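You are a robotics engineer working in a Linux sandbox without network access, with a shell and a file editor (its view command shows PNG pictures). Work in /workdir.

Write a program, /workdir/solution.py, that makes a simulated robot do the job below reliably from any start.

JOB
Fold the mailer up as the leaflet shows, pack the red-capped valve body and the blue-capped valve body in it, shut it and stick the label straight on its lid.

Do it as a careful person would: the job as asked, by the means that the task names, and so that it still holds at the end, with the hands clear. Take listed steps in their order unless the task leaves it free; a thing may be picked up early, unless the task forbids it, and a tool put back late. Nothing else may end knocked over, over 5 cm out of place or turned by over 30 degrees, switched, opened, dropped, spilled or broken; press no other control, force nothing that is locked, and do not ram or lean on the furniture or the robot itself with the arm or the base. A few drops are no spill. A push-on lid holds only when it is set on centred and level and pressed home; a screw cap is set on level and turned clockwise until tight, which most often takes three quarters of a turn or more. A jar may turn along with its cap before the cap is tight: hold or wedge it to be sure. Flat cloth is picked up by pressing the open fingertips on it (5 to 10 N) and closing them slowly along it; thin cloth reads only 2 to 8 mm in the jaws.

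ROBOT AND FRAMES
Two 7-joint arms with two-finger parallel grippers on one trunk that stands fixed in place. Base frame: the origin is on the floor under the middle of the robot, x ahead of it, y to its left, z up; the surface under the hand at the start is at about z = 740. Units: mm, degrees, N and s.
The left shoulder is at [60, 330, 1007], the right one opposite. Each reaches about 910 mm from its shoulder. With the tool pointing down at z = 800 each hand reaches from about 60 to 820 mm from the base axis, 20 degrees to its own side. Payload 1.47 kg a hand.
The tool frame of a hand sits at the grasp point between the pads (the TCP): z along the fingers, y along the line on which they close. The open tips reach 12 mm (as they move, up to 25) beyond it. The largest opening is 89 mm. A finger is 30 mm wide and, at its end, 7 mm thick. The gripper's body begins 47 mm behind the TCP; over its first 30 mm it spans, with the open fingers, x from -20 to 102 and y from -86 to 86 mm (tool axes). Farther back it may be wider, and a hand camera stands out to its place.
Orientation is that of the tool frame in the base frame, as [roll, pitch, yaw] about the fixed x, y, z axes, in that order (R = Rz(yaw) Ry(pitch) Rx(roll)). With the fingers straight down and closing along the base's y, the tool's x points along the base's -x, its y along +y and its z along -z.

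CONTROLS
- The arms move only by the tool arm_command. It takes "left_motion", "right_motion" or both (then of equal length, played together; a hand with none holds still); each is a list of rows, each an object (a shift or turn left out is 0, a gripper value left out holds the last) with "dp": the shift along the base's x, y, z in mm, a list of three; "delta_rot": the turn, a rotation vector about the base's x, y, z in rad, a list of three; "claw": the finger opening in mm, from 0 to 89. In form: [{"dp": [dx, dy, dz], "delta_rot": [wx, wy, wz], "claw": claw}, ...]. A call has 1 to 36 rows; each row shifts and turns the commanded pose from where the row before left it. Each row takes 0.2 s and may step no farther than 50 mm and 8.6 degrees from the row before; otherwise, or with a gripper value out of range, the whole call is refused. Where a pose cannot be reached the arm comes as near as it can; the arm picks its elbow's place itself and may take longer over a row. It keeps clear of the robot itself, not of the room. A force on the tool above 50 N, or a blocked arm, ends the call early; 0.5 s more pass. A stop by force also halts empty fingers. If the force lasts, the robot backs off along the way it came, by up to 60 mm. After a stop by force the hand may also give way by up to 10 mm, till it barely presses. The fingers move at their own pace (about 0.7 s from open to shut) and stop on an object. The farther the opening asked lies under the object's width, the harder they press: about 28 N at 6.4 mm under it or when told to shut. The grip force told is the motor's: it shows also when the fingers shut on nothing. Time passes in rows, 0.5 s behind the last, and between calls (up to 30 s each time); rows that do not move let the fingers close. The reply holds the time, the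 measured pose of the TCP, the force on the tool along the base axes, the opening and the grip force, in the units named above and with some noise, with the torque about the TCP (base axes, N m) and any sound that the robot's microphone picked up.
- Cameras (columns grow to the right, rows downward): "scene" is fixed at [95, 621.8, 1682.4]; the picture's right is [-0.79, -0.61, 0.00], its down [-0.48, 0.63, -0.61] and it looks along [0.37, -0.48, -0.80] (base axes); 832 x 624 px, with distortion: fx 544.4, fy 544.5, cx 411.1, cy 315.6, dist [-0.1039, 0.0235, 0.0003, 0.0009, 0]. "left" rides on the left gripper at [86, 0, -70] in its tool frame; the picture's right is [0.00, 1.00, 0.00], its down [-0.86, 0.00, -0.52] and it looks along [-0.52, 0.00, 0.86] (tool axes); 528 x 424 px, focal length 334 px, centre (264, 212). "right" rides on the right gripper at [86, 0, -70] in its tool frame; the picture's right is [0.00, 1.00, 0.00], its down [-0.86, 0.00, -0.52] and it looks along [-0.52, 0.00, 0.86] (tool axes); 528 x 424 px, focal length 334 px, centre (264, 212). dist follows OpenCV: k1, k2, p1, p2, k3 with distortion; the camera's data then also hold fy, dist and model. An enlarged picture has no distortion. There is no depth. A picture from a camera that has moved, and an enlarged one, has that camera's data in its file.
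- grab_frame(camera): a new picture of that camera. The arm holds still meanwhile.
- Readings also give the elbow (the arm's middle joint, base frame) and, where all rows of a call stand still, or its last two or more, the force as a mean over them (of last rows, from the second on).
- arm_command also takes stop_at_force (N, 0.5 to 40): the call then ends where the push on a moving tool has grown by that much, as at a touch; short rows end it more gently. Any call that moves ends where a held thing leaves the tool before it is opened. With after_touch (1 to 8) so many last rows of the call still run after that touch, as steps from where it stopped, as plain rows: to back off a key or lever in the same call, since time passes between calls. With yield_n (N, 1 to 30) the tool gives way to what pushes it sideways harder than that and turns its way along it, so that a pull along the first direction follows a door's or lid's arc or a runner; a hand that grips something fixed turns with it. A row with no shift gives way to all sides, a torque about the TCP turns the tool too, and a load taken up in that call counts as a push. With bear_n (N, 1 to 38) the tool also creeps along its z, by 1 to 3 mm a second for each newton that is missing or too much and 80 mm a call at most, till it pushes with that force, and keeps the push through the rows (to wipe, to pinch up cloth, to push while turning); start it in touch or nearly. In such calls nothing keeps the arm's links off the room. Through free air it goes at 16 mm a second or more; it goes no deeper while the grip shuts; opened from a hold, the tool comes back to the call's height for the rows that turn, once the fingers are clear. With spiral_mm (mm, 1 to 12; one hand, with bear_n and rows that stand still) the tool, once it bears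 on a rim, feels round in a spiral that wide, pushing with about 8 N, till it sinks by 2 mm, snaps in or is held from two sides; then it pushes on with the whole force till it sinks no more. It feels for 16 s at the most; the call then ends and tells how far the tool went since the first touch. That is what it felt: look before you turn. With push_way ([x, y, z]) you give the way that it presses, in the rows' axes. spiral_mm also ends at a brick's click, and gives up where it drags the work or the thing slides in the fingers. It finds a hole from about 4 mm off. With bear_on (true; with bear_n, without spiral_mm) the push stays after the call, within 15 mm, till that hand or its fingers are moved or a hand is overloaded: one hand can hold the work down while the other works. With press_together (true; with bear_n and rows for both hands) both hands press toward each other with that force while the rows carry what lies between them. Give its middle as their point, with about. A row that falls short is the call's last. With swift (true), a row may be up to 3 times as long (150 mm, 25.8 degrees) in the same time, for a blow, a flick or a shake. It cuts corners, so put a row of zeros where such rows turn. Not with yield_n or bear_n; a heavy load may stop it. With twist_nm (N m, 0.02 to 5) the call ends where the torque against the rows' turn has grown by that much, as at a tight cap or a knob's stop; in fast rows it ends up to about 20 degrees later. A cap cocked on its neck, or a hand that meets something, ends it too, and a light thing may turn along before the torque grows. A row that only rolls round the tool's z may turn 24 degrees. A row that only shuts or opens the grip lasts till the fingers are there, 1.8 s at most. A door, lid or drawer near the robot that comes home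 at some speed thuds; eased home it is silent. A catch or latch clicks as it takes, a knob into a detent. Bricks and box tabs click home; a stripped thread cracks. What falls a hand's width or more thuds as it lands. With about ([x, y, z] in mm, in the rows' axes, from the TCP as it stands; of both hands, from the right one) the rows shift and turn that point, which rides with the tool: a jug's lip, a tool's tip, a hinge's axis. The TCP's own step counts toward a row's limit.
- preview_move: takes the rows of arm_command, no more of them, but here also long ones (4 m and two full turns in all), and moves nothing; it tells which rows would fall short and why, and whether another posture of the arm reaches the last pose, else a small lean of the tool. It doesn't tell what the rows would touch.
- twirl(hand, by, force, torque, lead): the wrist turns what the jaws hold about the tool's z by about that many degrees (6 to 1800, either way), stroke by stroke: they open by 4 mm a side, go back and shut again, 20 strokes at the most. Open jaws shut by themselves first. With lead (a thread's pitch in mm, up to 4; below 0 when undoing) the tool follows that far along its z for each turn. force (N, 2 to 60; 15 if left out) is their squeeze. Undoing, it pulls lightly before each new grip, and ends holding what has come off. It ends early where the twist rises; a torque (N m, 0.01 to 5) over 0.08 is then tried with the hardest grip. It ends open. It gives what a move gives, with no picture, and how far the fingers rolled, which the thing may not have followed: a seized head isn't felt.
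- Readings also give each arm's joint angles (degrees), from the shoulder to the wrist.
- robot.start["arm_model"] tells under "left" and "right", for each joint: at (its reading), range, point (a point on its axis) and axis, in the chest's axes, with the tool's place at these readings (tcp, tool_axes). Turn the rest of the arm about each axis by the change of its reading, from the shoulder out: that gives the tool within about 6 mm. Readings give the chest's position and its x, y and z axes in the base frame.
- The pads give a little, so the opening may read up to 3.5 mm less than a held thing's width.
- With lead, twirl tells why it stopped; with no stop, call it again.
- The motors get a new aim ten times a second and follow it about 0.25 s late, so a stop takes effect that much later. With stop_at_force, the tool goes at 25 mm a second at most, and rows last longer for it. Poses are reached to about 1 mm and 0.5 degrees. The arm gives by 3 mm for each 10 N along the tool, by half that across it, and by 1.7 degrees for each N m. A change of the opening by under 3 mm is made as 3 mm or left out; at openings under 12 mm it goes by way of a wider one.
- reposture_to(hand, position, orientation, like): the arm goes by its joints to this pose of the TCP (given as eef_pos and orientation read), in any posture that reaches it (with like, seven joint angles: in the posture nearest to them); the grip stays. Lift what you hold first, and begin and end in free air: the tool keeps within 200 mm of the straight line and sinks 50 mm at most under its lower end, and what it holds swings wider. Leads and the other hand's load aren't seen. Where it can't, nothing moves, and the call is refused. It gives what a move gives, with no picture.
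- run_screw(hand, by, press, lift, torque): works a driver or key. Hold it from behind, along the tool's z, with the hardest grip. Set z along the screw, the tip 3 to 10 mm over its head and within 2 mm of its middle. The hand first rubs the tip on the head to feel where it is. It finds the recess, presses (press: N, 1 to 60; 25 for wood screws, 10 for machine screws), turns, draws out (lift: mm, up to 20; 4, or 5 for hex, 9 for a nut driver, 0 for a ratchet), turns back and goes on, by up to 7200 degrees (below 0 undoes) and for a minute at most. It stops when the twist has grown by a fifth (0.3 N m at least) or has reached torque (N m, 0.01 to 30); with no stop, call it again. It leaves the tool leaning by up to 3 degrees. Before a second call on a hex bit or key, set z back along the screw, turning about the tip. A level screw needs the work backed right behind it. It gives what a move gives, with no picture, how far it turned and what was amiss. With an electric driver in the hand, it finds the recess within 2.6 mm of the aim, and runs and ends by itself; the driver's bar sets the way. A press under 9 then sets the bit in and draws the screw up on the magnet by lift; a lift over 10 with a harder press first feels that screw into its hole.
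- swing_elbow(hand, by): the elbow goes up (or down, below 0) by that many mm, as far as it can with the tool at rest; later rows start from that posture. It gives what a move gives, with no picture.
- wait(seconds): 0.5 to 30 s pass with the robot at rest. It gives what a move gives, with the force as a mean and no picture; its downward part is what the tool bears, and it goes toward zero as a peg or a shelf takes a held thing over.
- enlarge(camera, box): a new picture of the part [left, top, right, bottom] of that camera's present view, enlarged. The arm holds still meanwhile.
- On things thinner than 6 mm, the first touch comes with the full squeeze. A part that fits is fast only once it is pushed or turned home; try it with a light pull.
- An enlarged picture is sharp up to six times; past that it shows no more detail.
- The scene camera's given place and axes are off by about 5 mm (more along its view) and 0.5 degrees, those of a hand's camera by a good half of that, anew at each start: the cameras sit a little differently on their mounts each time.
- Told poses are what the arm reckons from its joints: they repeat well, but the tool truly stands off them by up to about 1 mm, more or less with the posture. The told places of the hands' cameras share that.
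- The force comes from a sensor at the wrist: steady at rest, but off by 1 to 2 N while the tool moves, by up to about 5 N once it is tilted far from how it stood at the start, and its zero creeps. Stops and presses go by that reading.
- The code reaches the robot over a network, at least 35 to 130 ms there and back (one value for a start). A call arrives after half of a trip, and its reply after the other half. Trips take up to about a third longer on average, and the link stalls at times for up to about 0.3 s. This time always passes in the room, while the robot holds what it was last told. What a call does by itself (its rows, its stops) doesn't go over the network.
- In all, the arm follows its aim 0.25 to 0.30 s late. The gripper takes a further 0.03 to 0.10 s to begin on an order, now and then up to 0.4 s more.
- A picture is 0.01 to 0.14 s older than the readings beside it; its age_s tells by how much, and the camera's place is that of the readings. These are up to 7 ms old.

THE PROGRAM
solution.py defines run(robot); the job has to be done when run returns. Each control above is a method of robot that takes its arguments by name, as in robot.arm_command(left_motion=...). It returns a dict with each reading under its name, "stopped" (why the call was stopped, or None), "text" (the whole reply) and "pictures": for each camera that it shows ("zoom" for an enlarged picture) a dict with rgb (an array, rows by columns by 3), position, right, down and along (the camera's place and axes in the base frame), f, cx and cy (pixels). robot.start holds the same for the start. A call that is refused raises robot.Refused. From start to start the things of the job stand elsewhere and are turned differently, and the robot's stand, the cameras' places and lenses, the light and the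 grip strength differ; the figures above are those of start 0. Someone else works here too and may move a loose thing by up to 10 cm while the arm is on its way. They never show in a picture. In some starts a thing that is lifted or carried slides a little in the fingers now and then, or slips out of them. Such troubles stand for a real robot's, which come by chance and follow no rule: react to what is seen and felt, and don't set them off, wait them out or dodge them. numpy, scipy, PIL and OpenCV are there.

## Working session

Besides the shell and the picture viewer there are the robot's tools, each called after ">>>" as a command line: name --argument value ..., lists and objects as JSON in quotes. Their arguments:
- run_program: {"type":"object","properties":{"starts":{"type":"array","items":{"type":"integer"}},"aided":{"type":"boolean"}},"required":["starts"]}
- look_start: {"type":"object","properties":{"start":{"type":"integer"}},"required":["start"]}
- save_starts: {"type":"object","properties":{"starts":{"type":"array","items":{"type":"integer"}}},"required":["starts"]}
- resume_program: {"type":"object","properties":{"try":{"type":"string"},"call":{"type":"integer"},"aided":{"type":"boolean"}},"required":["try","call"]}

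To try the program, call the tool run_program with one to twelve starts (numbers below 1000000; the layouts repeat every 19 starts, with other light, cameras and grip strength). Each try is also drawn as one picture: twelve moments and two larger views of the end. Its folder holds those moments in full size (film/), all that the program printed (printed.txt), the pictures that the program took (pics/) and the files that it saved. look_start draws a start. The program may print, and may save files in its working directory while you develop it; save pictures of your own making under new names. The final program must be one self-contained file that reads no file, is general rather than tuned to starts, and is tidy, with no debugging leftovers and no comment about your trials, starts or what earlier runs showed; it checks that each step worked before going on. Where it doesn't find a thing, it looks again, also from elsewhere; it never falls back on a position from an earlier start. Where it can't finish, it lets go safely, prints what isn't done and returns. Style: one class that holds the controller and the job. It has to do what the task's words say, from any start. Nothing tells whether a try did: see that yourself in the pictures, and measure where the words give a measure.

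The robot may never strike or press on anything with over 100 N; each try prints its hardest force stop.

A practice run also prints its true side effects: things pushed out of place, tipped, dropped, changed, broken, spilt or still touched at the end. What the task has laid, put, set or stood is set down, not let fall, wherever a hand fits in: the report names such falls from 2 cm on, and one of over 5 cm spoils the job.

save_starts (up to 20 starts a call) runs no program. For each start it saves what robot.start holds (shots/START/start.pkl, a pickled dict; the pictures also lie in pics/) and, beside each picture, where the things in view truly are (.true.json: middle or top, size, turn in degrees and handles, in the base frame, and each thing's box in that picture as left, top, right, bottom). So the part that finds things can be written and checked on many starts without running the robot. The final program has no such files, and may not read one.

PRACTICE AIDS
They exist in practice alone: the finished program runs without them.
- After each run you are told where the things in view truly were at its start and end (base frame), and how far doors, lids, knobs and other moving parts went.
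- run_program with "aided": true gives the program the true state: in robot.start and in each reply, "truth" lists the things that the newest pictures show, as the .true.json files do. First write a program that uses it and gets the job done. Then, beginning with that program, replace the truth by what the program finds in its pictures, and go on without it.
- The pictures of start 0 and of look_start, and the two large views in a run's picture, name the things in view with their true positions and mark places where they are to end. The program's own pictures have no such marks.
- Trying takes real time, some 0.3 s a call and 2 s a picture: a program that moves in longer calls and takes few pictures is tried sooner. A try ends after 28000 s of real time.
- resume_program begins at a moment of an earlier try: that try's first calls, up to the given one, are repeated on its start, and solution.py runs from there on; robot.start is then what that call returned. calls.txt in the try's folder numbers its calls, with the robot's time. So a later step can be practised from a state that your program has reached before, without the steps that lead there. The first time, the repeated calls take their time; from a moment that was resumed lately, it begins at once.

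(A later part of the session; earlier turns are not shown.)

>>> run_program --starts '[1032,1033,1034,1035,1036,1037,1038,1039,1040,1041]'

```text
start 1032: the program ran to its end; ended at 687 s after 376 calls; force stops 0; side effects: none; picture: runs/110_start1032/film.png
truly, at the start (base frame, mm): mailer middle [494.0, -72.0, 741.0], turned -98.0 degrees; red-capped valve body middle [647.0, 319.0, 767.0], turned -168.0 degrees; mailer inside top [498.0, -73.0, 743.0], turned -98.0 degrees; blue-capped valve body middle [430.0, 261.0, 767.0], turned -84.0 degrees; label middle [610.0, -397.0, 815.0], turned -52.0 degrees; mailer right front ear middle [396.0, -185.0, 741.0], turned to -0.0 degrees (shut 90.0, open 0.0); mailer right outer wall middle [475.0, -217.0, 741.0], turned to -0.0 degrees (shut 90.0, open 0.0); mailer left inner wall middle [525.0, 152.0, 741.0], turned to 0.0 degrees (shut 90.0, open 0.0); mailer right wall top middle [469.0, -257.0, 741.0], turned to 0.0 degrees (shut 90.0, open 0.0); mailer left front ear middle [429.0, 63.0, 741.0], turned to -0.0 degrees (shut 90.0, open 0.0); mailer left wall top middle [519.0, 113.0, 741.0], turned to 0.0 degrees (shut 90.0, open 0.0); mailer front wall middle [411.0, -61.0, 741.0], turned to -0.0 degrees (shut 90.0, open 0.0); mailer left outer wall middle [514.0, 72.0, 741.0], turned to -0.0 degrees (shut 90.0, open 0.0); mailer right inner wall middle [464.0, -297.0, 741.0], turned to 0.0 degrees (shut 90.0, open 0.0); mailer right back ear middle [559.0, -208.0, 741.0], turned to 0.0 degrees (shut 90.0, open 0.0); mailer back wall middle [578.0, -84.0, 741.0], turned to -0.0 degrees (shut 90.0, open 0.0)
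truly, at the end (base frame, mm): mailer middle [459.0, 83.0, 741.0], turned -89.0 degrees; label middle [459.0, 62.0, 817.0], turned -89.0 degrees; mailer left wall top middle [457.0, 188.0, 817.0], turned to 82.8 degrees (shut 90.0, open 0.0); mailer left lid wing middle [461.0, 181.0, 788.0], turned to 89.2 degrees (shut 90.0, open 0.0); mailer left outer wall middle [457.0, 192.0, 779.0], turned to 89.7 degrees (shut 90.0, open 0.0); mailer left inner wall middle [457.0, 185.0, 781.0], turned to 96.6 degrees (shut 90.0, open 0.0); mailer lid middle [460.0, 83.0, 815.0], turned to 91.5 degrees (shut 90.0, open 0.0); mailer tuck flap middle [416.0, 82.0, 778.0], turned to 88.2 degrees (shut 90.0, open 0.0); mailer front wall middle [413.0, 82.0, 779.0], turned to 89.3 degrees (shut 90.0, open 0.0); mailer back wall middle [505.0, 84.0, 779.0], turned to 91.0 degrees (shut 90.0, open 0.0); mailer right wall top middle [462.0, -22.0, 817.0], turned to 82.7 degrees (shut 90.0, open 0.0); label feeder middle [647.0, -367.0, 777.0], turned -52.0 degrees; mailer right outer wall middle [462.0, -25.0, 779.0], turned to 89.7 degrees (shut 90.0, open 0.0); mailer right lid wing middle [465.0, -13.0, 788.0], turned to 90.5 degrees (shut 90.0, open 0.0); mailer right inner wall middle [462.0, -18.0, 781.0], turned to 96.7 degrees (shut 90.0, open 0.0)
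truly, parts that move: mailer right front ear turns from 90 (shut) to 0 (open) degrees: -0 at the start, -0 to 146.4 on the way, 89.4 at the end; mailer right outer wall turns from 90 (shut) to 0 (open) degrees: -0 at the start, -0.4 to 90.3 on the way, 89.7 at the end; mailer left inner wall turns from 90 (shut) to 0 (open) degrees: 0 at the start, 0 to 110.1 on the way, 96.6 at the end; mailer right wall top turns from 90 (shut) to 0 (open) degrees: 0 at the start, 0 to 99.5 on the way, 82.7 at the end; mailer left front ear turns from 90 (shut) to 0 (open) degrees: -0 at the start, -0 to 149.8 on the way, 89.4 at the end; mailer left wall top turns from 90 (shut) to 0 (open) degrees: 0 at the start, 0 to 100.5 on the way, 82.8 at the end; mailer front wall turns from 90 (shut) to 0 (open) degrees: -0 at the start, -0 to 102.7 on the way, 89.3 at the end; mailer left outer wall turns from 90 (shut) to 0 (open) degrees: -0 at the start, -0.2 to 90.3 on the way, 89.7 at the end
The mailer is folded, packed, shut and labelled.

start 1033: the program ran to its end; ended at 683 s after 377 calls; force stops 0; side effects: none; picture: runs/110_start1033/film.png
truly, at the start (base frame, mm): mailer middle [497.0, -48.0, 741.0], turned -102.0 degrees; red-capped valve body middle [671.0, 189.0, 767.0], turned 8.0 degrees; mailer inside top [501.0, -48.0, 743.0], turned -102.0 degrees; blue-capped valve body middle [596.0, 313.0, 767.0], turned -9.0 degrees; label middle [658.0, -431.0, 815.0], turned -102.0 degrees; mailer right wall top middle [458.0, -230.0, 741.0], turned to 0.0 degrees (shut 90.0, open 0.0); mailer right outer wall middle [466.0, -190.0, 741.0], turned to -0.0 degrees (shut 90.0, open 0.0); mailer right back ear middle [551.0, -187.0, 741.0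], turned to 0.0 degrees (shut 90.0, open 0.0); mailer right inner wall middle [449.0, -269.0, 741.0], turned to 0.0 degrees (shut 90.0, open 0.0); mailer right lid wing middle [632.0, -204.0, 741.0], turned to 0.0 degrees (shut 90.0, open 0.0); mailer right front ear middle [390.0, -153.0, 741.0], turned to -0.0 degrees (shut 90.0, open 0.0); mailer back wall middle [579.0, -65.0, 741.0], turned to -0.0 degrees (shut 90.0, open 0.0); mailer left front ear middle [443.0, 92.0, 741.0], turned to -0.0 degrees (shut 90.0, open 0.0); mailer lid middle [660.0, -83.0, 741.0], turned to -0.0 degrees (shut 90.0, open 0.0); mailer front wall middle [415.0, -30.0, 741.0], turned to -0.0 degrees (shut 90.0, open 0.0); mailer left wall top middle [537.0, 135.0, 741.0], turned to 0.0 degrees (shut 90.0, open 0.0)
truly, at the end (base frame, mm): label middle [457.0, -25.0, 816.0], turned -87.0 degrees; mailer left wall top middle [453.0, 103.0, 817.0], turned to 83.1 degrees (shut 90.0, open 0.0); mailer right wall top middle [460.0, -108.0, 817.0], turned to 82.4 degrees (shut 90.0, open 0.0); mailer left lid wing middle [456.0, 95.0, 788.0], turned to 89.4 degrees (shut 90.0, open 0.0); mailer left outer wall middle [453.0, 106.0, 779.0], turned to 89.7 degrees (shut 90.0, open 0.0); mailer right outer wall middle [460.0, -111.0, 779.0], turned to 89.7 degrees (shut 90.0, open 0.0); mailer right lid wing middle [463.0, -100.0, 788.0], turned to 89.6 degrees (shut 90.0, open 0.0); mailer left inner wall middle [453.0, 99.0, 781.0], turned to 96.3 degrees (shut 90.0, open 0.0); mailer right inner wall middle [460.0, -104.0, 781.0], turned to 97.0 degrees (shut 90.0, open 0.0); mailer lid middle [457.0, -3.0, 815.0], turned to 91.5 degrees (shut 90.0, open 0.0); mailer front wall middle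 [410.0, -4.0, 779.0], turned to 89.3 degrees (shut 90.0, open 0.0); mailer tuck flap middle [413.0, -4.0, 778.0], turned to 88.2 degrees (shut 90.0, open 0.0); mailer back wall middle [502.0, -1.0, 779.0], turned to 91.0 degrees (shut 90.0, open 0.0); label feeder middle [705.0, -441.0, 777.0], turned -102.0 degrees
truly, parts that move: mailer right wall top turns from 90 (shut) to 0 (open) degrees: 0 at the start, 0 to 99.7 on the way, 82.4 at the end; mailer right outer wall turns from 90 (shut) to 0 (open) degrees: -0 at the start, -0 to 90.3 on the way, 89.7 at the end; mailer right back ear turns from 90 (shut) to 0 (open) degrees: 0 at the start, 0 to 137.4 on the way, 89.4 at the end; mailer right inner wall turns from 90 (shut) to 0 (open) degrees: 0 at the start, 0 to 109.5 on the way, 97 at the end; mailer right lid wing turns from 90 (shut) to 0 (open) degrees: 0 at the start, 0 to 154.5 on the way, 89.6 at the end; mailer right front ear turns from 90 (shut) to 0 (open) degrees: -0 at the start, -0 to 146.7 on the way, 89.4 at the end; mailer back wall turns from 90 (shut) to 0 (open) degrees: -0 at the start, -0 to 129.4 on the way, 91 at the end; mailer left front ear turns from 90 (shut) to 0 (open) degrees: -0 at the start, -0 to 149.9 on the way, 89.4 at the end
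The mailer is folded, packed, shut and labelled.

start 1034: the program ran to its end; ended at 678 s after 362 calls; force stops 0; side effects: none; picture: runs/110_start1034/film.png
truly, at the start (base frame, mm): mailer middle [550.0, -41.0, 741.0], turned -106.0 degrees; red-capped valve body middle [695.0, 268.0, 767.0], turned 90.0 degrees; mailer inside top [554.0, -42.0, 743.0], turned -106.0 degrees; blue-capped valve body middle [555.0, 371.0, 767.0], turned -166.0 degrees; label middle [487.0, -457.0, 815.0], turned -119.0 degrees; mailer left front ear middle [504.0, 102.0, 741.0], turned to -0.0 degrees (shut 90.0, open 0.0); mailer left outer wall middle [589.0, 100.0, 741.0], turned to -0.0 degrees (shut 90.0, open 0.0); mailer left wall top middle [600.0, 139.0, 741.0], turned to 0.0 degrees (shut 90.0, open 0.0); mailer front wall middle [469.0, -18.0, 741.0], turned to -0.0 degrees (shut 90.0, open 0.0); mailer left inner wall middle [611.0, 178.0, 741.0], turned to 0.0 degrees (shut 90.0, open 0.0); mailer left back ear middle [663.0, 58.0, 741.0], turned to 0.0 degrees (shut 90.0, open 0.0); mailer right front ear middle [437.0, -139.0, 741.0], turned to -0.0 degrees (shut 90.0, open 0.0); mailer right outer wall middle [510.0, -181.0, 741.0], turned to -0.0 degrees (shut 90.0, open 0.0); mailer back wall middle [631.0, -63.0, 741.0], turned to -0.0 degrees (shut 90.0, open 0.0); mailer right wall top middle [499.0, -221.0, 741.0], turned to 0.0 degrees (shut 90.0, open 0.0); mailer right inner wall middle [489.0, -259.0, 741.0], turned to 0.0 degrees (shut 90.0, open 0.0)
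truly, at the end (base frame, mm): mailer middle [460.0, -15.0, 741.0], turned -89.0 degrees; label middle [459.0, -37.0, 817.0], turned -89.0 degrees; mailer right wall top middle [462.0, -120.0, 817.0], turned to 83.1 degrees (shut 90.0, open 0.0); mailer left wall top middle [458.0, 91.0, 817.0], turned to 83.0 degrees (shut 90.0, open 0.0); mailer right lid wing middle [465.0, -112.0, 788.0], turned to 89.2 degrees (shut 90.0, open 0.0); mailer right outer wall middle [462.0, -123.0, 779.0], turned to 89.7 degrees (shut 90.0, open 0.0); mailer right inner wall middle [462.0, -116.0, 781.0], turned to 96.3 degrees (shut 90.0, open 0.0); mailer left outer wall middle [457.0, 94.0, 779.0], turned to 89.7 degrees (shut 90.0, open 0.0); mailer left lid wing middle [461.0, 83.0, 788.0], turned to 89.2 degrees (shut 90.0, open 0.0); mailer left inner wall middle [458.0, 87.0, 781.0], turned to 96.4 degrees (shut 90.0, open 0.0); label feeder middle [529.0, -480.0, 777.0], turned -119.0 degrees; mailer lid middle [460.0, -15.0, 815.0], turned to 91.5 degrees (shut 90.0, open 0.0); mailer front wall middle [413.0, -16.0, 779.0], turned to 89.3 degrees (shut 90.0, open 0.0); mailer tuck flap middle [416.0, -16.0, 778.0], turned to 88.2 degrees (shut 90.0, open 0.0); mailer back wall middle [505.0, -14.0, 779.0], turned to 91.0 degrees (shut 90.0, open 0.0)
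truly, parts that move: mailer left front ear turns from 90 (shut) to 0 (open) degrees: -0 at the start, -0 to 147.9 on the way, 89.4 at the end; mailer left outer wall turns from 90 (shut) to 0 (open) degrees: -0 at the start, -0.1 to 90.3 on the way, 89.7 at the end; mailer left wall top turns from 90 (shut) to 0 (open) degrees: 0 at the start, 0 to 99.6 on the way, 83 at the end; mailer front wall turns from 90 (shut) to 0 (open) degrees: -0 at the start, -0 to 102.1 on the way, 89.3 at the end; mailer left inner wall turns from 90 (shut) to 0 (open) degrees: 0 at the start, 0 to 109.3 on the way, 96.4 at the end; mailer left back ear turns from 90 (shut) to 0 (open) degrees: 0 at the start, 0 to 131 on the way, 89.4 at the end; mailer right front ear turns from 90 (shut) to 0 (open) degrees: -0 at the start, -0 to 152.2 on the way, 89.4 at the end; mailer right outer wall turns from 90 (shut) to 0 (open) degrees: -0 at the start, -1.3 to 90.3 on the way, 89.7 at the end
The mailer is folded, packed, shut and labelled.

start 1035: the program ran to its end; ended at 699 s after 385 calls; force stops 0; side effects: none; picture: runs/110_start1035/film.png
truly, at the start (base frame, mm): mailer middle [523.0, -67.0, 741.0], turned -65.0 degrees; mailer inside top [527.0, -66.0, 743.0], turned -65.0 degrees; blue-capped valve body middle [427.0, 321.0, 767.0], turned 149.0 degrees; label middle [463.0, -449.0, 815.0], turned -80.0 degrees; mailer left lid wing middle [621.0, 114.0, 741.0], turned to 0.0 degrees (shut 90.0, open 0.0); mailer left back ear middle [546.0, 81.0, 741.0], turned to 0.0 degrees (shut 90.0, open 0.0); mailer left inner wall middle [429.0, 139.0, 741.0], turned to 0.0 degrees (shut 90.0, open 0.0); mailer right front ear middle [500.0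, -216.0, 741.0], turned to -0.0 degrees (shut 90.0, open 0.0); mailer front wall middle [447.0, -102.0, 741.0], turned to -0.0 degrees (shut 90.0, open 0.0); mailer left wall top middle [445.0, 103.0, 741.0], turned to 0.0 degrees (shut 90.0, open 0.0); mailer left outer wall middle [462.0, 65.0, 741.0], turned to -0.0 degrees (shut 90.0, open 0.0); mailer right outer wall middle [584.0, -200.0, 741.0], turned to -0.0 degrees (shut 90.0, open 0.0); mailer lid middle [674.0, 2.0, 741.0], turned to -0.0 degrees (shut 90.0, open 0.0); mailer right wall top middle [601.0, -237.0, 741.0], turned to 0.0 degrees (shut 90.0, open 0.0); leaflet middle [871.0, 329.0, 873.0], turned -91.0 degrees; mailer tuck flap middle [746.0, 35.0, 741.0], turned to -0.0 degrees (shut 90.0, open 0.0)
truly, at the end (base frame, mm): label middle [458.0, -11.0, 816.0], turned -88.0 degrees; mailer left wall top middle [456.0, 117.0, 817.0], turned to 84.2 degrees (shut 90.0, open 0.0); mailer right wall top middle [460.0, -93.0, 817.0], turned to 83.2 degrees (shut 90.0, open 0.0); mailer left lid wing middle [459.0, 109.0, 788.0], turned to 89.3 degrees (shut 90.0, open 0.0); label feeder middle [511.0, -440.0, 777.0], turned -80.0 degrees; mailer left outer wall middle [456.0, 120.0, 779.0], turned to 89.7 degrees (shut 90.0, open 0.0); mailer left inner wall middle [456.0, 113.0, 781.0], turned to 95.2 degrees (shut 90.0, open 0.0); mailer right outer wall middle [460.0, -96.0, 779.0], turned to 89.7 degrees (shut 90.0, open 0.0); mailer right lid wing middle [463.0, -85.0, 788.0], turned to 89.2 degrees (shut 90.0, open 0.0); mailer right inner wall middle [460.0, -89.0, 781.0], turned to 96.2 degrees (shut 90.0, open 0.0); mailer lid middle [458.0, 12.0, 815.0], turned to 91.5 degrees (shut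 90.0, open 0.0); mailer tuck flap middle [414.0, 11.0, 778.0], turned to 88.2 degrees (shut 90.0, open 0.0); mailer front wall middle [411.0, 11.0, 779.0], turned to 89.3 degrees (shut 90.0, open 0.0); mailer back wall middle [504.0, 13.0, 779.0], turned to 91.0 degrees (shut 90.0, open 0.0)
truly, parts that move: mailer left lid wing turns from 90 (shut) to 0 (open) degrees: 0 at the start, 0 to 154.6 on the way, 89.3 at the end; mailer left back ear turns from 90 (shut) to 0 (open) degrees: 0 at the start, 0 to 136 on the way, 89.4 at the end; mailer left inner wall turns from 90 (shut) to 0 (open) degrees: 0 at the start, 0 to 110.1 on the way, 95.2 at the end; mailer right front ear turns from 90 (shut) to 0 (open) degrees: -0 at the start, -0 to 147 on the way, 89.4 at the end; mailer front wall turns from 90 (shut) to 0 (open) degrees: -0 at the start, -0 to 102.3 on the way, 89.3 at the end; mailer left wall top turns from 90 (shut) to 0 (open) degrees: 0 at the start, 0 to 100.5 on the way, 84.2 at the end; mailer left outer wall turns from 90 (shut) to 0 (open) degrees: -0 at the start, -0.1 to 90.3 on the way, 89.7 at the end; mailer right outer wall turns from 90 (shut) to 0 (open) degrees: -0 at the start, -0 to 90.3 on the way, 89.7 at the end
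The mailer is folded, packed, shut and labelled.

start 1036: the program ran to its end; ended at 732 s after 391 calls; force stops 0; side effects: none; picture: runs/110_start1036/film.png
truly, at the start (base frame, mm): mailer middle [394.0, 180.0, 741.0], turned -95.0 degrees; red-capped valve body middle [640.0, 285.0, 767.0], turned -14.0 degrees; mailer inside top [398.0, 179.0, 743.0], turned -95.0 degrees; blue-capped valve body middle [579.0, 443.0, 767.0], turned -89.0 degrees; label middle [641.0, -265.0, 815.0], turned -73.0 degrees; mailer left inner wall middle [415.0, 406.0, 741.0], turned to 0.0 degrees (shut 90.0, open 0.0); mailer left back ear middle [488.0, 297.0, 741.0], turned to 0.0 degrees (shut 90.0, open 0.0); mailer left wall top middle [412.0, 366.0, 741.0], turned to 0.0 degrees (shut 90.0, open 0.0); mailer left outer wall middle [408.0, 325.0, 741.0], turned to -0.0 degrees (shut 90.0, open 0.0); mailer left lid wing middle [570.0, 288.0, 741.0], turned to 0.0 degrees (shut 90.0, open 0.0); mailer left front ear middle [324.0, 312.0, 741.0], turned to -0.0 degrees (shut 90.0, open 0.0); mailer right back ear middle [464.0, 47.0, 741.0], turned to 0.0 degrees (shut 90.0, open 0.0); mailer right lid wing middle [546.0, 41.0, 741.0], turned to 0.0 degrees (shut 90.0, open 0.0); mailer back wall middle [478.0, 172.0, 741.0], turned to -0.0 degrees (shut 90.0, open 0.0); mailer right wall top middle [376.0, -6.0, 741.0], turned to 0.0 degrees (shut 90.0, open 0.0); mailer right inner wall middle [373.0, -46.0, 741.0], turned to 0.0 degrees (shut 90.0, open 0.0)
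truly, at the end (base frame, mm): mailer middle [456.0, 118.0, 741.0], turned -89.0 degrees; label middle [453.0, 97.0, 816.0], turned -89.0 degrees; mailer left wall top middle [454.0, 223.0, 817.0], turned to 82.9 degrees (shut 90.0, open 0.0); mailer left lid wing middle [457.0, 214.0, 788.0], turned to 91.2 degrees (shut 90.0, open 0.0); mailer left outer wall middle [454.0, 226.0, 779.0], turned to 89.7 degrees (shut 90.0, open 0.0); mailer left inner wall middle [454.0, 219.0, 781.0], turned to 96.5 degrees (shut 90.0, open 0.0); mailer lid middle [457.0, 118.0, 815.0], turned to 91.5 degrees (shut 90.0, open 0.0); mailer tuck flap middle [412.0, 117.0, 778.0], turned to 88.2 degrees (shut 90.0, open 0.0); mailer front wall middle [409.0, 117.0, 779.0], turned to 89.3 degrees (shut 90.0, open 0.0); mailer back wall middle [502.0, 119.0, 779.0], turned to 91.0 degrees (shut 90.0, open 0.0); mailer right wall top middle [459.0, 13.0, 817.0], turned to 82.9 degrees (shut 90.0, open 0.0); mailer right inner wall middle [459.0, 16.0, 781.0], turned to 96.5 degrees (shut 90.0, open 0.0); mailer right outer wall middle [459.0, 9.0, 779.0], turned to 89.7 degrees (shut 90.0, open 0.0); label feeder middle [687.0, -251.0, 777.0], turned -73.0 degrees
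truly, parts that move: mailer left inner wall turns from 90 (shut) to 0 (open) degrees: 0 at the start, 0 to 110.5 on the way, 96.5 at the end; mailer left back ear turns from 90 (shut) to 0 (open) degrees: 0 at the start, 0 to 131.9 on the way, 89.4 at the end; mailer left wall top turns from 90 (shut) to 0 (open) degrees: 0 at the start, 0 to 99.8 on the way, 82.9 at the end; mailer left outer wall turns from 90 (shut) to 0 (open) degrees: -0 at the start, -0.1 to 90.3 on the way, 89.7 at the end; mailer left lid wing turns from 90 (shut) to 0 (open) degrees: 0 at the start, 0 to 157 on the way, 91.2 at the end; mailer left front ear turns from 90 (shut) to 0 (open) degrees: -0 at the start, -0 to 149.8 on the way, 89.4 at the end; mailer right back ear turns from 90 (shut) to 0 (open) degrees: 0 at the start, 0 to 134.9 on the way, 89.4 at the end; mailer right lid wing turns from 90 (shut) to 0 (open) degrees: 0 at the start, 0 to 154 on the way, 89.2 at the end
The mailer is folded, packed, shut and labelled.

start 1037: the program ran to its end; ended at 674 s after 374 calls; force stops 0; side effects: none; picture: runs/110_start1037/film.png
truly, at the start (base frame, mm): mailer middle [482.0, -99.0, 741.0], turned -107.0 degrees; red-capped valve body middle [360.0, 103.0, 767.0], turned 153.0 degrees; mailer inside top [486.0, -100.0, 743.0], turned -107.0 degrees; blue-capped valve body middle [550.0, 362.0, 767.0], turned -97.0 degrees; label middle [486.0, -442.0, 815.0], turned -115.0 degrees; mailer left front ear middle [440.0, 45.0, 741.0], turned to -0.0 degrees (shut 90.0, open 0.0); mailer left wall top middle [537.0, 79.0, 741.0], turned to 0.0 degrees (shut 90.0, open 0.0); mailer left outer wall middle [525.0, 40.0, 741.0], turned to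 -0.0 degrees (shut 90.0, open 0.0); mailer left inner wall middle [549.0, 117.0, 741.0], turned to 0.0 degrees (shut 90.0, open 0.0); mailer right outer wall middle [438.0, -239.0, 741.0], turned to -0.0 degrees (shut 90.0, open 0.0); mailer right front ear middle [366.0, -194.0, 741.0], turned to -0.0 degrees (shut 90.0, open 0.0); mailer right wall top middle [426.0, -278.0, 741.0], turned to 0.0 degrees (shut 90.0, open 0.0); mailer right back ear middle [523.0, -243.0, 741.0], turned to 0.0 degrees (shut 90.0, open 0.0); mailer front wall middle [402.0, -74.0, 741.0], turned to -0.0 degrees (shut 90.0, open 0.0); mailer right inner wall middle [414.0, -316.0, 741.0], turned to 0.0 degrees (shut 90.0, open 0.0); mailer left back ear middle [598.0, -4.0, 741.0], turned to 0.0 degrees (shut 90.0, open 0.0)
truly, at the end (base frame, mm): label middle [454.0, -48.0, 816.0], turned -89.0 degrees; mailer right wall top middle [459.0, -131.0, 817.0], turned to 82.7 degrees (shut 90.0, open 0.0); mailer left wall top middle [453.0, 79.0, 817.0], turned to 83.3 degrees (shut 90.0, open 0.0); mailer right lid wing middle [462.0, -123.0, 788.0], turned to 89.4 degrees (shut 90.0, open 0.0); mailer right outer wall middle [459.0, -135.0, 779.0], turned to 89.7 degrees (shut 90.0, open 0.0); mailer right inner wall middle [459.0, -127.0, 781.0], turned to 96.7 degrees (shut 90.0, open 0.0); label feeder middle [529.0, -462.0, 777.0], turned -115.0 degrees; mailer left outer wall middle [452.0, 82.0, 779.0], turned to 89.7 degrees (shut 90.0, open 0.0); mailer left lid wing middle [456.0, 71.0, 788.0], turned to 89.2 degrees (shut 90.0, open 0.0); mailer left inner wall middle [453.0, 75.0, 781.0], turned to 96.1 degrees (shut 90.0, open 0.0); mailer lid middle [456.0, -26.0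, 815.0], turned to 91.5 degrees (shut 90.0, open 0.0); mailer front wall middle [409.0, -28.0, 779.0], turned to 89.3 degrees (shut 90.0, open 0.0); mailer tuck flap middle [412.0, -28.0, 778.0], turned to 88.2 degrees (shut 90.0, open 0.0); mailer back wall middle [502.0, -25.0, 779.0], turned to 91.0 degrees (shut 90.0, open 0.0)
truly, parts that move: mailer left front ear turns from 90 (shut) to 0 (open) degrees: -0 at the start, -0 to 147.5 on the way, 89.4 at the end; mailer left wall top turns from 90 (shut) to 0 (open) degrees: 0 at the start, 0 to 100.5 on the way, 83.3 at the end; mailer left outer wall turns from 90 (shut) to 0 (open) degrees: -0 at the start, -0.1 to 90.3 on the way, 89.7 at the end; mailer left inner wall turns from 90 (shut) to 0 (open) degrees: 0 at the start, 0 to 109.4 on the way, 96.1 at the end; mailer right outer wall turns from 90 (shut) to 0 (open) degrees: -0 at the start, -0.1 to 90.3 on the way, 89.7 at the end; mailer right front ear turns from 90 (shut) to 0 (open) degrees: -0 at the start, -0 to 145.8 on the way, 89.4 at the end; mailer right wall top turns from 90 (shut) to 0 (open) degrees: 0 at the start, 0 to 99.5 on the way, 82.7 at the end; mailer right back ear turns from 90 (shut) to 0 (open) degrees: 0 at the start, 0 to 136.3 on the way, 89.4 at the end
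The mailer is folded, packed, shut and labelled.

start 1038: the program ran to its end; ended at 754 s after 407 calls; force stops 0; side effects: none; picture: runs/110_start1038/film.png
truly, at the start (base frame, mm): mailer middle [552.0, 5.0, 741.0], turned -50.0 degrees; red-capped valve body middle [660.0, 279.0, 767.0], turned 125.0 degrees; mailer inside top [555.0, 8.0, 743.0], turned -50.0 degrees; blue-capped valve body middle [417.0, 263.0, 767.0], turned 13.0 degrees; label middle [435.0, -315.0, 815.0], turned -74.0 degrees; mailer left inner wall middle [406.0, 178.0, 741.0], turned to 0.0 degrees (shut 90.0, open 0.0); mailer left wall top middle [431.0, 148.0, 741.0], turned to 0.0 degrees (shut 90.0, open 0.0); mailer left outer wall middle [458.0, 117.0, 741.0], turned to -0.0 degrees (shut 90.0, open 0.0); mailer left back ear middle [534.0, 154.0, 741.0], turned to 0.0 degrees (shut 90.0, open 0.0); label feeder middle [481.0, -302.0, 777.0], turned -74.0 degrees; mailer left front ear middle [408.0, 48.0, 741.0], turned to -0.0 degrees (shut 90.0, open 0.0); mailer front wall middle [488.0, -49.0, 741.0], turned to -0.0 degrees (shut 90.0, open 0.0); mailer left lid wing middle [598.0, 206.0, 741.0], turned to 0.0 degrees (shut 90.0, open 0.0); mailer right front ear middle [570.0, -144.0, 741.0], turned to -0.0 degrees (shut 90.0, open 0.0); mailer back wall middle [616.0, 59.0, 741.0], turned to -0.0 degrees (shut 90.0, open 0.0); mailer right outer wall middle [646.0, -106.0, 741.0], turned to -0.0 degrees (shut 90.0, open 0.0)
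truly, at the end (base frame, mm): label middle [460.0, 96.0, 816.0], turned -88.0 degrees; mailer left wall top middle [457.0, 223.0, 817.0], turned to 83.0 degrees (shut 90.0, open 0.0); mailer left lid wing middle [460.0, 216.0, 788.0], turned to 89.2 degrees (shut 90.0, open 0.0); mailer left outer wall middle [456.0, 227.0, 779.0], turned to 89.7 degrees (shut 90.0, open 0.0); mailer left inner wall middle [457.0, 220.0, 781.0], turned to 96.4 degrees (shut 90.0, open 0.0); label feeder middle [481.0, -302.0, 777.0], turned -74.0 degrees; mailer lid middle [459.0, 118.0, 815.0], turned to 91.5 degrees (shut 90.0, open 0.0); mailer tuck flap middle [415.0, 117.0, 778.0], turned to 88.2 degrees (shut 90.0, open 0.0); mailer front wall middle [412.0, 117.0, 779.0], turned to 89.3 degrees (shut 90.0, open 0.0); mailer back wall middle [505.0, 119.0, 779.0], turned to 91.0 degrees (shut 90.0, open 0.0); mailer right wall top middle [462.0, 13.0, 817.0], turned to 82.5 degrees (shut 90.0, open 0.0); mailer right lid wing middle [465.0, 21.0, 788.0], turned to 90.3 degrees (shut 90.0, open 0.0); mailer right inner wall middle [461.0, 17.0, 781.0], turned to 96.9 degrees (shut 90.0, open 0.0); mailer right outer wall middle [462.0, 10.0, 779.0], turned to 89.7 degrees (shut 90.0, open 0.0)
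truly, parts that move: mailer left inner wall turns from 90 (shut) to 0 (open) degrees: 0 at the start, 0 to 109.5 on the way, 96.4 at the end; mailer left wall top turns from 90 (shut) to 0 (open) degrees: 0 at the start, 0 to 99.9 on the way, 83 at the end; mailer left outer wall turns from 90 (shut) to 0 (open) degrees: -0 at the start, -0.2 to 90.3 on the way, 89.7 at the end; mailer left back ear turns from 90 (shut) to 0 (open) degrees: 0 at the start, 0 to 134 on the way, 89.4 at the end; mailer left front ear turns from 90 (shut) to 0 (open) degrees: -0 at the start, -0 to 148.4 on the way, 89.4 at the end; mailer front wall turns from 90 (shut) to 0 (open) degrees: -0 at the start, -0 to 102 on the way, 89.3 at the end; mailer left lid wing turns from 90 (shut) to 0 (open) degrees: 0 at the start, 0 to 152.7 on the way, 89.2 at the end; mailer right front ear turns from 90 (shut) to 0 (open) degrees: -0 at the start, -0 to 148.3 on the way, 89.4 at the end
Trouble in raising the back wall: the left arm needs another posture.
The mailer is folded, packed, shut and labelled.

start 1039: the program ran to its end; ended at 673 s after 380 calls; force stops 0; side effects: none; picture: runs/110_start1039/film.png
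truly, at the start (base frame, mm): mailer middle [360.0, -38.0, 741.0], turned -115.0 degrees; red-capped valve body middle [324.0, 338.0, 767.0], turned 155.0 degrees; mailer inside top [364.0, -40.0, 743.0], turned -115.0 degrees; blue-capped valve body middle [398.0, 478.0, 767.0], turned 72.0 degrees; label middle [328.0, -341.0, 815.0], turned -68.0 degrees; leaflet middle [660.0, 463.0, 873.0], turned -84.0 degrees; mailer back wall middle [436.0, -74.0, 741.0], turned to -0.0 degrees (shut 90.0, open 0.0); mailer lid middle [511.0, -108.0, 741.0], turned to -0.0 degrees (shut 90.0, open 0.0); mailer left inner wall middle [456.0, 167.0, 741.0], turned to 0.0 degrees (shut 90.0, open 0.0); mailer left back ear middle [488.0, 41.0, 741.0], turned to 0.0 degrees (shut 90.0, open 0.0); mailer right back ear middle [382.0, -186.0, 741.0], turned to 0.0 degrees (shut 90.0, open 0.0); mailer left lid wing middle [562.0, 5.0, 741.0], turned to 0.0 degrees (shut 90.0, open 0.0); mailer right lid wing middle [457.0, -220.0, 741.0], turned to 0.0 degrees (shut 90.0, open 0.0); mailer tuck flap middle [582.0, -142.0, 741.0], turned to -0.0 degrees (shut 90.0, open 0.0); mailer left wall top middle [439.0, 131.0, 741.0], turned to 0.0 degrees (shut 90.0, open 0.0); mailer left outer wall middle [422.0, 94.0, 741.0], turned to -0.0 degrees (shut 90.0, open 0.0)
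truly, at the end (base frame, mm): mailer middle [459.0, 59.0, 741.0], turned -89.0 degrees; label middle [459.0, 38.0, 816.0], turned -88.0 degrees; mailer left wall top middle [457.0, 164.0, 817.0], turned to 83.2 degrees (shut 90.0, open 0.0); label feeder middle [372.0, -323.0, 777.0], turned -68.0 degrees; mailer left lid wing middle [460.0, 156.0, 788.0], turned to 89.3 degrees (shut 90.0, open 0.0); mailer left outer wall middle [457.0, 167.0, 779.0], turned to 89.7 degrees (shut 90.0, open 0.0); mailer left inner wall middle [457.0, 160.0, 781.0], turned to 96.2 degrees (shut 90.0, open 0.0); mailer lid middle [460.0, 59.0, 815.0], turned to 91.5 degrees (shut 90.0, open 0.0); leaflet middle [660.0, 463.0, 873.0], turned -84.0 degrees; mailer right wall top middle [462.0, -46.0, 817.0], turned to 82.9 degrees (shut 90.0, open 0.0); mailer tuck flap middle [415.0, 58.0, 778.0], turned to 88.2 degrees (shut 90.0, open 0.0); mailer front wall middle [412.0, 58.0, 779.0], turned to 89.3 degrees (shut 90.0, open 0.0); mailer back wall middle [505.0, 60.0, 779.0], turned to 91.0 degrees (shut 90.0, open 0.0); mailer right outer wall middle [462.0, -50.0, 779.0], turned to 89.7 degrees (shut 90.0, open 0.0); mailer right lid wing middle [465.0, -38.0, 788.0], turned to 89.2 degrees (shut 90.0, open 0.0); mailer right inner wall middle [462.0, -42.0, 781.0], turned to 96.6 degrees (shut 90.0, open 0.0)
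truly, parts that move: mailer back wall turns from 90 (shut) to 0 (open) degrees: -0 at the start, -0 to 126.5 on the way, 91 at the end; mailer lid turns from 90 (shut) to 0 (open) degrees: -0 at the start, -1.8 to 91.5 on the way, 91.5 at the end; mailer left inner wall turns from 90 (shut) to 0 (open) degrees: 0 at the start, -0.1 to 109.3 on the way, 96.2 at the end; mailer left back ear turns from 90 (shut) to 0 (open) degrees: 0 at the start, 0 to 132.7 on the way, 89.4 at the end; mailer right back ear turns from 90 (shut) to 0 (open) degrees: 0 at the start, 0 to 131.7 on the way, 89.4 at the end; mailer left lid wing turns from 90 (shut) to 0 (open) degrees: 0 at the start, 0 to 154 on the way, 89.3 at the end; mailer right lid wing turns from 90 (shut) to 0 (open) degrees: 0 at the start, 0 to 153 on the way, 89.2 at the end; mailer tuck flap turns from 90 (shut) to 0 (open) degrees: -0 at the start, -0 to 123.9 on the way, 88.2 at the end
The mailer is folded, packed, shut and labelled.

start 1040: the program ran to its end; ended at 688 s after 374 calls; force stops 0; side effects: none; picture: runs/110_start1040/film.png
truly, at the start (base frame, mm): mailer middle [355.0, -22.0, 741.0], turned -95.0 degrees; red-capped valve body middle [683.0, 243.0, 767.0], turned 95.0 degrees; mailer inside top [359.0, -22.0, 743.0], turned -95.0 degrees; blue-capped valve body middle [594.0, 139.0, 767.0], turned -16.0 degrees; label middle [601.0, -363.0, 815.0], turned -101.0 degrees; mailer left wall top middle [372.0, 165.0, 741.0], turned to 0.0 degrees (shut 90.0, open 0.0); mailer left inner wall middle [376.0, 204.0, 741.0], turned to 0.0 degrees (shut 90.0, open 0.0); mailer left outer wall middle [368.0, 124.0, 741.0], turned to -0.0 degrees (shut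 90.0, open 0.0); mailer left back ear middle [448.0, 96.0, 741.0], turned to 0.0 degrees (shut 90.0, open 0.0); mailer left lid wing middle [530.0, 87.0, 741.0], turned to 0.0 degrees (shut 90.0, open 0.0); mailer left front ear middle [284.0, 111.0, 741.0], turned to -0.0 degrees (shut 90.0, open 0.0); mailer right back ear middle [425.0, -154.0, 741.0], turned to 0.0 degrees (shut 90.0, open 0.0); mailer back wall middle [439.0, -29.0, 741.0], turned to -0.0 degrees (shut 90.0, open 0.0); mailer right wall top middle [338.0, -208.0, 741.0], turned to 0.0 degrees (shut 90.0, open 0.0); mailer right outer wall middle [342.0, -167.0, 741.0], turned to -0.0 degrees (shut 90.0, open 0.0); mailer right inner wall middle [334.0, -247.0, 741.0], turned to 0.0 degrees (shut 90.0, open 0.0)
truly, at the end (base frame, mm): label middle [461.0, 47.0, 817.0], turned -88.0 degrees; mailer left wall top middle [458.0, 175.0, 817.0], turned to 83.6 degrees (shut 90.0, open 0.0); mailer left lid wing middle [461.0, 168.0, 788.0], turned to 89.3 degrees (shut 90.0, open 0.0); mailer left outer wall middle [458.0, 179.0, 779.0], turned to 89.7 degrees (shut 90.0, open 0.0); mailer left inner wall middle [458.0, 172.0, 781.0], turned to 95.8 degrees (shut 90.0, open 0.0); mailer lid middle [461.0, 70.0, 815.0], turned to 91.5 degrees (shut 90.0, open 0.0); mailer right wall top middle [464.0, -35.0, 817.0], turned to 83.3 degrees (shut 90.0, open 0.0); mailer tuck flap middle [417.0, 69.0, 778.0], turned to 88.2 degrees (shut 90.0, open 0.0); mailer front wall middle [414.0, 69.0, 779.0], turned to 89.3 degrees (shut 90.0, open 0.0); mailer back wall middle [507.0, 72.0, 779.0], turned to 91.0 degrees (shut 90.0, open 0.0); label feeder middle [649.0, -372.0, 777.0], turned -101.0 degrees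; mailer right outer wall middle [464.0, -38.0, 779.0], turned to 89.7 degrees (shut 90.0, open 0.0); mailer right inner wall middle [464.0, -31.0, 781.0], turned to 96.2 degrees (shut 90.0, open 0.0)
truly, parts that move: mailer left wall top turns from 90 (shut) to 0 (open) degrees: 0 at the start, 0 to 100.4 on the way, 83.6 at the end; mailer left inner wall turns from 90 (shut) to 0 (open) degrees: 0 at the start, 0 to 108.1 on the way, 95.8 at the end; mailer left outer wall turns from 90 (shut) to 0 (open) degrees: -0 at the start, -0.2 to 90.3 on the way, 89.7 at the end; mailer left back ear turns from 90 (shut) to 0 (open) degrees: 0 at the start, 0 to 134.6 on the way, 89.4 at the end; mailer left lid wing turns from 90 (shut) to 0 (open) degrees: 0 at the start, 0 to 154.7 on the way, 89.3 at the end; mailer left front ear turns from 90 (shut) to 0 (open) degrees: -0 at the start, -0 to 150.4 on the way, 89.4 at the end; mailer right back ear turns from 90 (shut) to 0 (open) degrees: 0 at the start, 0 to 130.5 on the way, 89.4 at the end; mailer back wall turns from 90 (shut) to 0 (open) degrees: -0 at the start, -0 to 125.3 on the way, 91 at the end
The mailer is folded, packed, shut and labelled.

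start 1041: the program ran to its end; ended at 679 s after 387 calls; force stops 0; side effects: none; picture: runs/110_start1041/film.png
truly, at the start (base frame, mm): mailer middle [418.0, -15.0, 741.0], turned -107.0 degrees; red-capped valve body middle [353.0, 327.0, 767.0], turned -128.0 degrees; mailer inside top [422.0, -16.0, 743.0], turned -107.0 degrees; blue-capped valve body middle [555.0, 299.0, 767.0], turned 30.0 degrees; label middle [525.0, -447.0, 815.0], turned -53.0 degrees; mailer left inner wall middle [486.0, 201.0, 741.0], turned to 0.0 degrees (shut 90.0, open 0.0); mailer left wall top middle [474.0, 163.0, 741.0], turned to 0.0 degrees (shut 90.0, open 0.0); mailer left outer wall middle [462.0, 124.0, 741.0], turned to -0.0 degrees (shut 90.0, open 0.0); mailer left front ear middle [377.0, 129.0, 741.0], turned to -0.0 degrees (shut 90.0, open 0.0); mailer right back ear middle [460.0, -159.0, 741.0], turned to 0.0 degrees (shut 90.0, open 0.0); mailer right wall top middle [363.0, -193.0, 741.0], turned to 0.0 degrees (shut 90.0, open 0.0); mailer right outer wall middle [375.0, -154.0, 741.0], turned to -0.0 degrees (shut 90.0, open 0.0); mailer right inner wall middle [351.0, -231.0, 741.0], turned to 0.0 degrees (shut 90.0, open 0.0); mailer right lid wing middle [539.0, -183.0, 741.0], turned to 0.0 degrees (shut 90.0, open 0.0); mailer left back ear middle [534.0, 80.0, 741.0], turned to 0.0 degrees (shut 90.0, open 0.0); mailer right front ear middle [302.0, -110.0, 741.0], turned to -0.0 degrees (shut 90.0, open 0.0)
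truly, at the end (base frame, mm): label middle [459.0, -21.0, 817.0], turned -89.0 degrees; mailer left wall top middle [457.0, 106.0, 817.0], turned to 84.1 degrees (shut 90.0, open 0.0); mailer right wall top middle [463.0, -104.0, 817.0], turned to 83.5 degrees (shut 90.0, open 0.0); mailer left lid wing middle [460.0, 98.0, 788.0], turned to 89.2 degrees (shut 90.0, open 0.0); mailer left outer wall middle [457.0, 109.0, 779.0], turned to 89.7 degrees (shut 90.0, open 0.0); mailer left inner wall middle [457.0, 102.0, 781.0], turned to 95.3 degrees (shut 90.0, open 0.0); mailer right outer wall middle [463.0, -108.0, 779.0], turned to 89.7 degrees (shut 90.0, open 0.0); mailer right lid wing middle [466.0, -96.0, 788.0], turned to 89.2 degrees (shut 90.0, open 0.0); label feeder middle [564.0, -418.0, 777.0], turned -53.0 degrees; mailer right inner wall middle [463.0, -101.0, 781.0], turned to 95.9 degrees (shut 90.0, open 0.0); mailer lid middle [460.0, 1.0, 815.0], turned to 91.5 degrees (shut 90.0, open 0.0); mailer front wall middle [413.0, 0.0, 779.0], turned to 89.3 degrees (shut 90.0, open 0.0); mailer tuck flap middle [416.0, 0.0, 778.0], turned to 88.2 degrees (shut 90.0, open 0.0); mailer back wall middle [506.0, 2.0, 779.0], turned to 91.0 degrees (shut 90.0, open 0.0); leaflet middle [831.0, 363.0, 873.0], turned -87.0 degrees
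truly, parts that move: mailer left inner wall turns from 90 (shut) to 0 (open) degrees: 0 at the start, 0 to 109.7 on the way, 95.3 at the end; mailer left wall top turns from 90 (shut) to 0 (open) degrees: 0 at the start, 0 to 99.6 on the way, 84.1 at the end; mailer left outer wall turns from 90 (shut) to 0 (open) degrees: -0 at the start, -0.2 to 90.3 on the way, 89.7 at the end; mailer left front ear turns from 90 (shut) to 0 (open) degrees: -0 at the start, -0 to 147.1 on the way, 89.4 at the end; mailer right back ear turns from 90 (shut) to 0 (open) degrees: 0 at the start, 0 to 133 on the way, 89.4 at the end; mailer right wall top turns from 90 (shut) to 0 (open) degrees: 0 at the start, 0 to 99.6 on the way, 83.5 at the end; mailer right outer wall turns from 90 (shut) to 0 (open) degrees: -0 at the start, -0.5 to 90.3 on the way, 89.7 at the end; mailer right inner wall turns from 90 (shut) to 0 (open) degrees: 0 at the start, 0 to 109.4 on the way, 95.9 at the end
The mailer is folded, packed, shut and labelled.
```

View /workdir/runs/110_start1038/film.png

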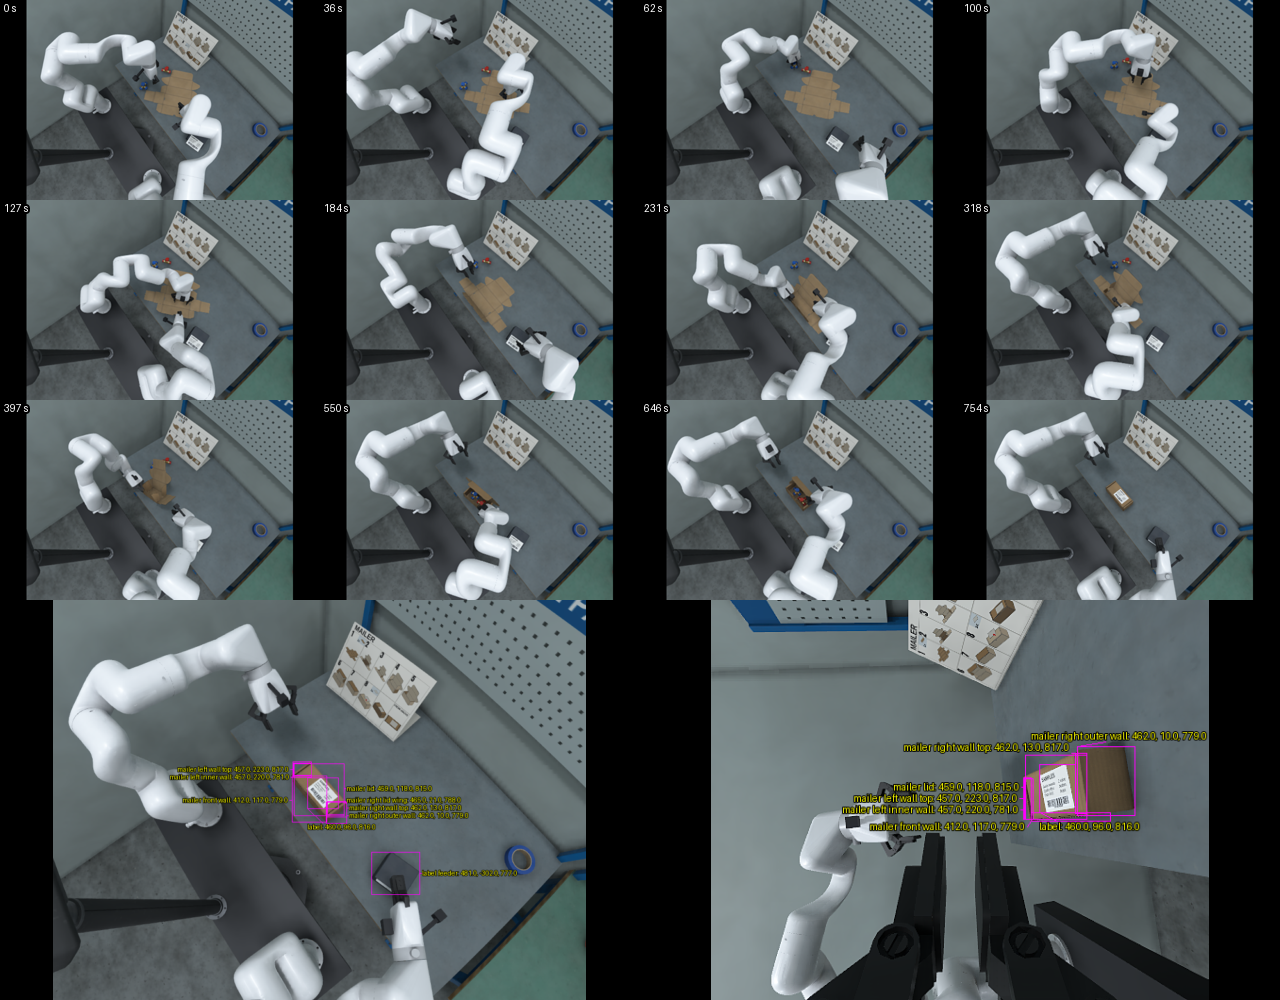

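```bash
cd /workdir && ls runs/110_start1038 runs/110_start1038/film && for s in runs/110_start*; do echo $s; cat $s/printed.txt | head -5; done
```

```text
runs/110_start1038:
calls.txt
film
film.png
pics
printed.txt
solution.py

runs/110_start1038/film:
00_0s.png
01_36s.png
02_62s.png
03_100s.png
04_127s.png
05_184s.png
06_231s.png
07_318s.png
08_397s.png
09_550s.png
10_646s.png
11_754s.png
runs/110_start1032
The mailer is folded, packed, shut and labelled.
runs/110_start1033
The mailer is folded, packed, shut and labelled.
runs/110_start1034
The mailer is folded, packed, shut and labelled.
runs/110_start1035
The mailer is folded, packed, shut and labelled.
runs/110_start1036
The mailer is folded, packed, shut and labelled.
runs/110_start1037
The mailer is folded, packed, shut and labelled.
runs/110_start1038
Trouble in raising the back wall: the left arm needs another posture.
The mailer is folded, packed, shut and labelled.
runs/110_start1039
The mailer is folded, packed, shut and labelled.
runs/110_start1040
The mailer is folded, packed, shut and labelled.
runs/110_start1041
The mailer is folded, packed, shut and labelled.
```

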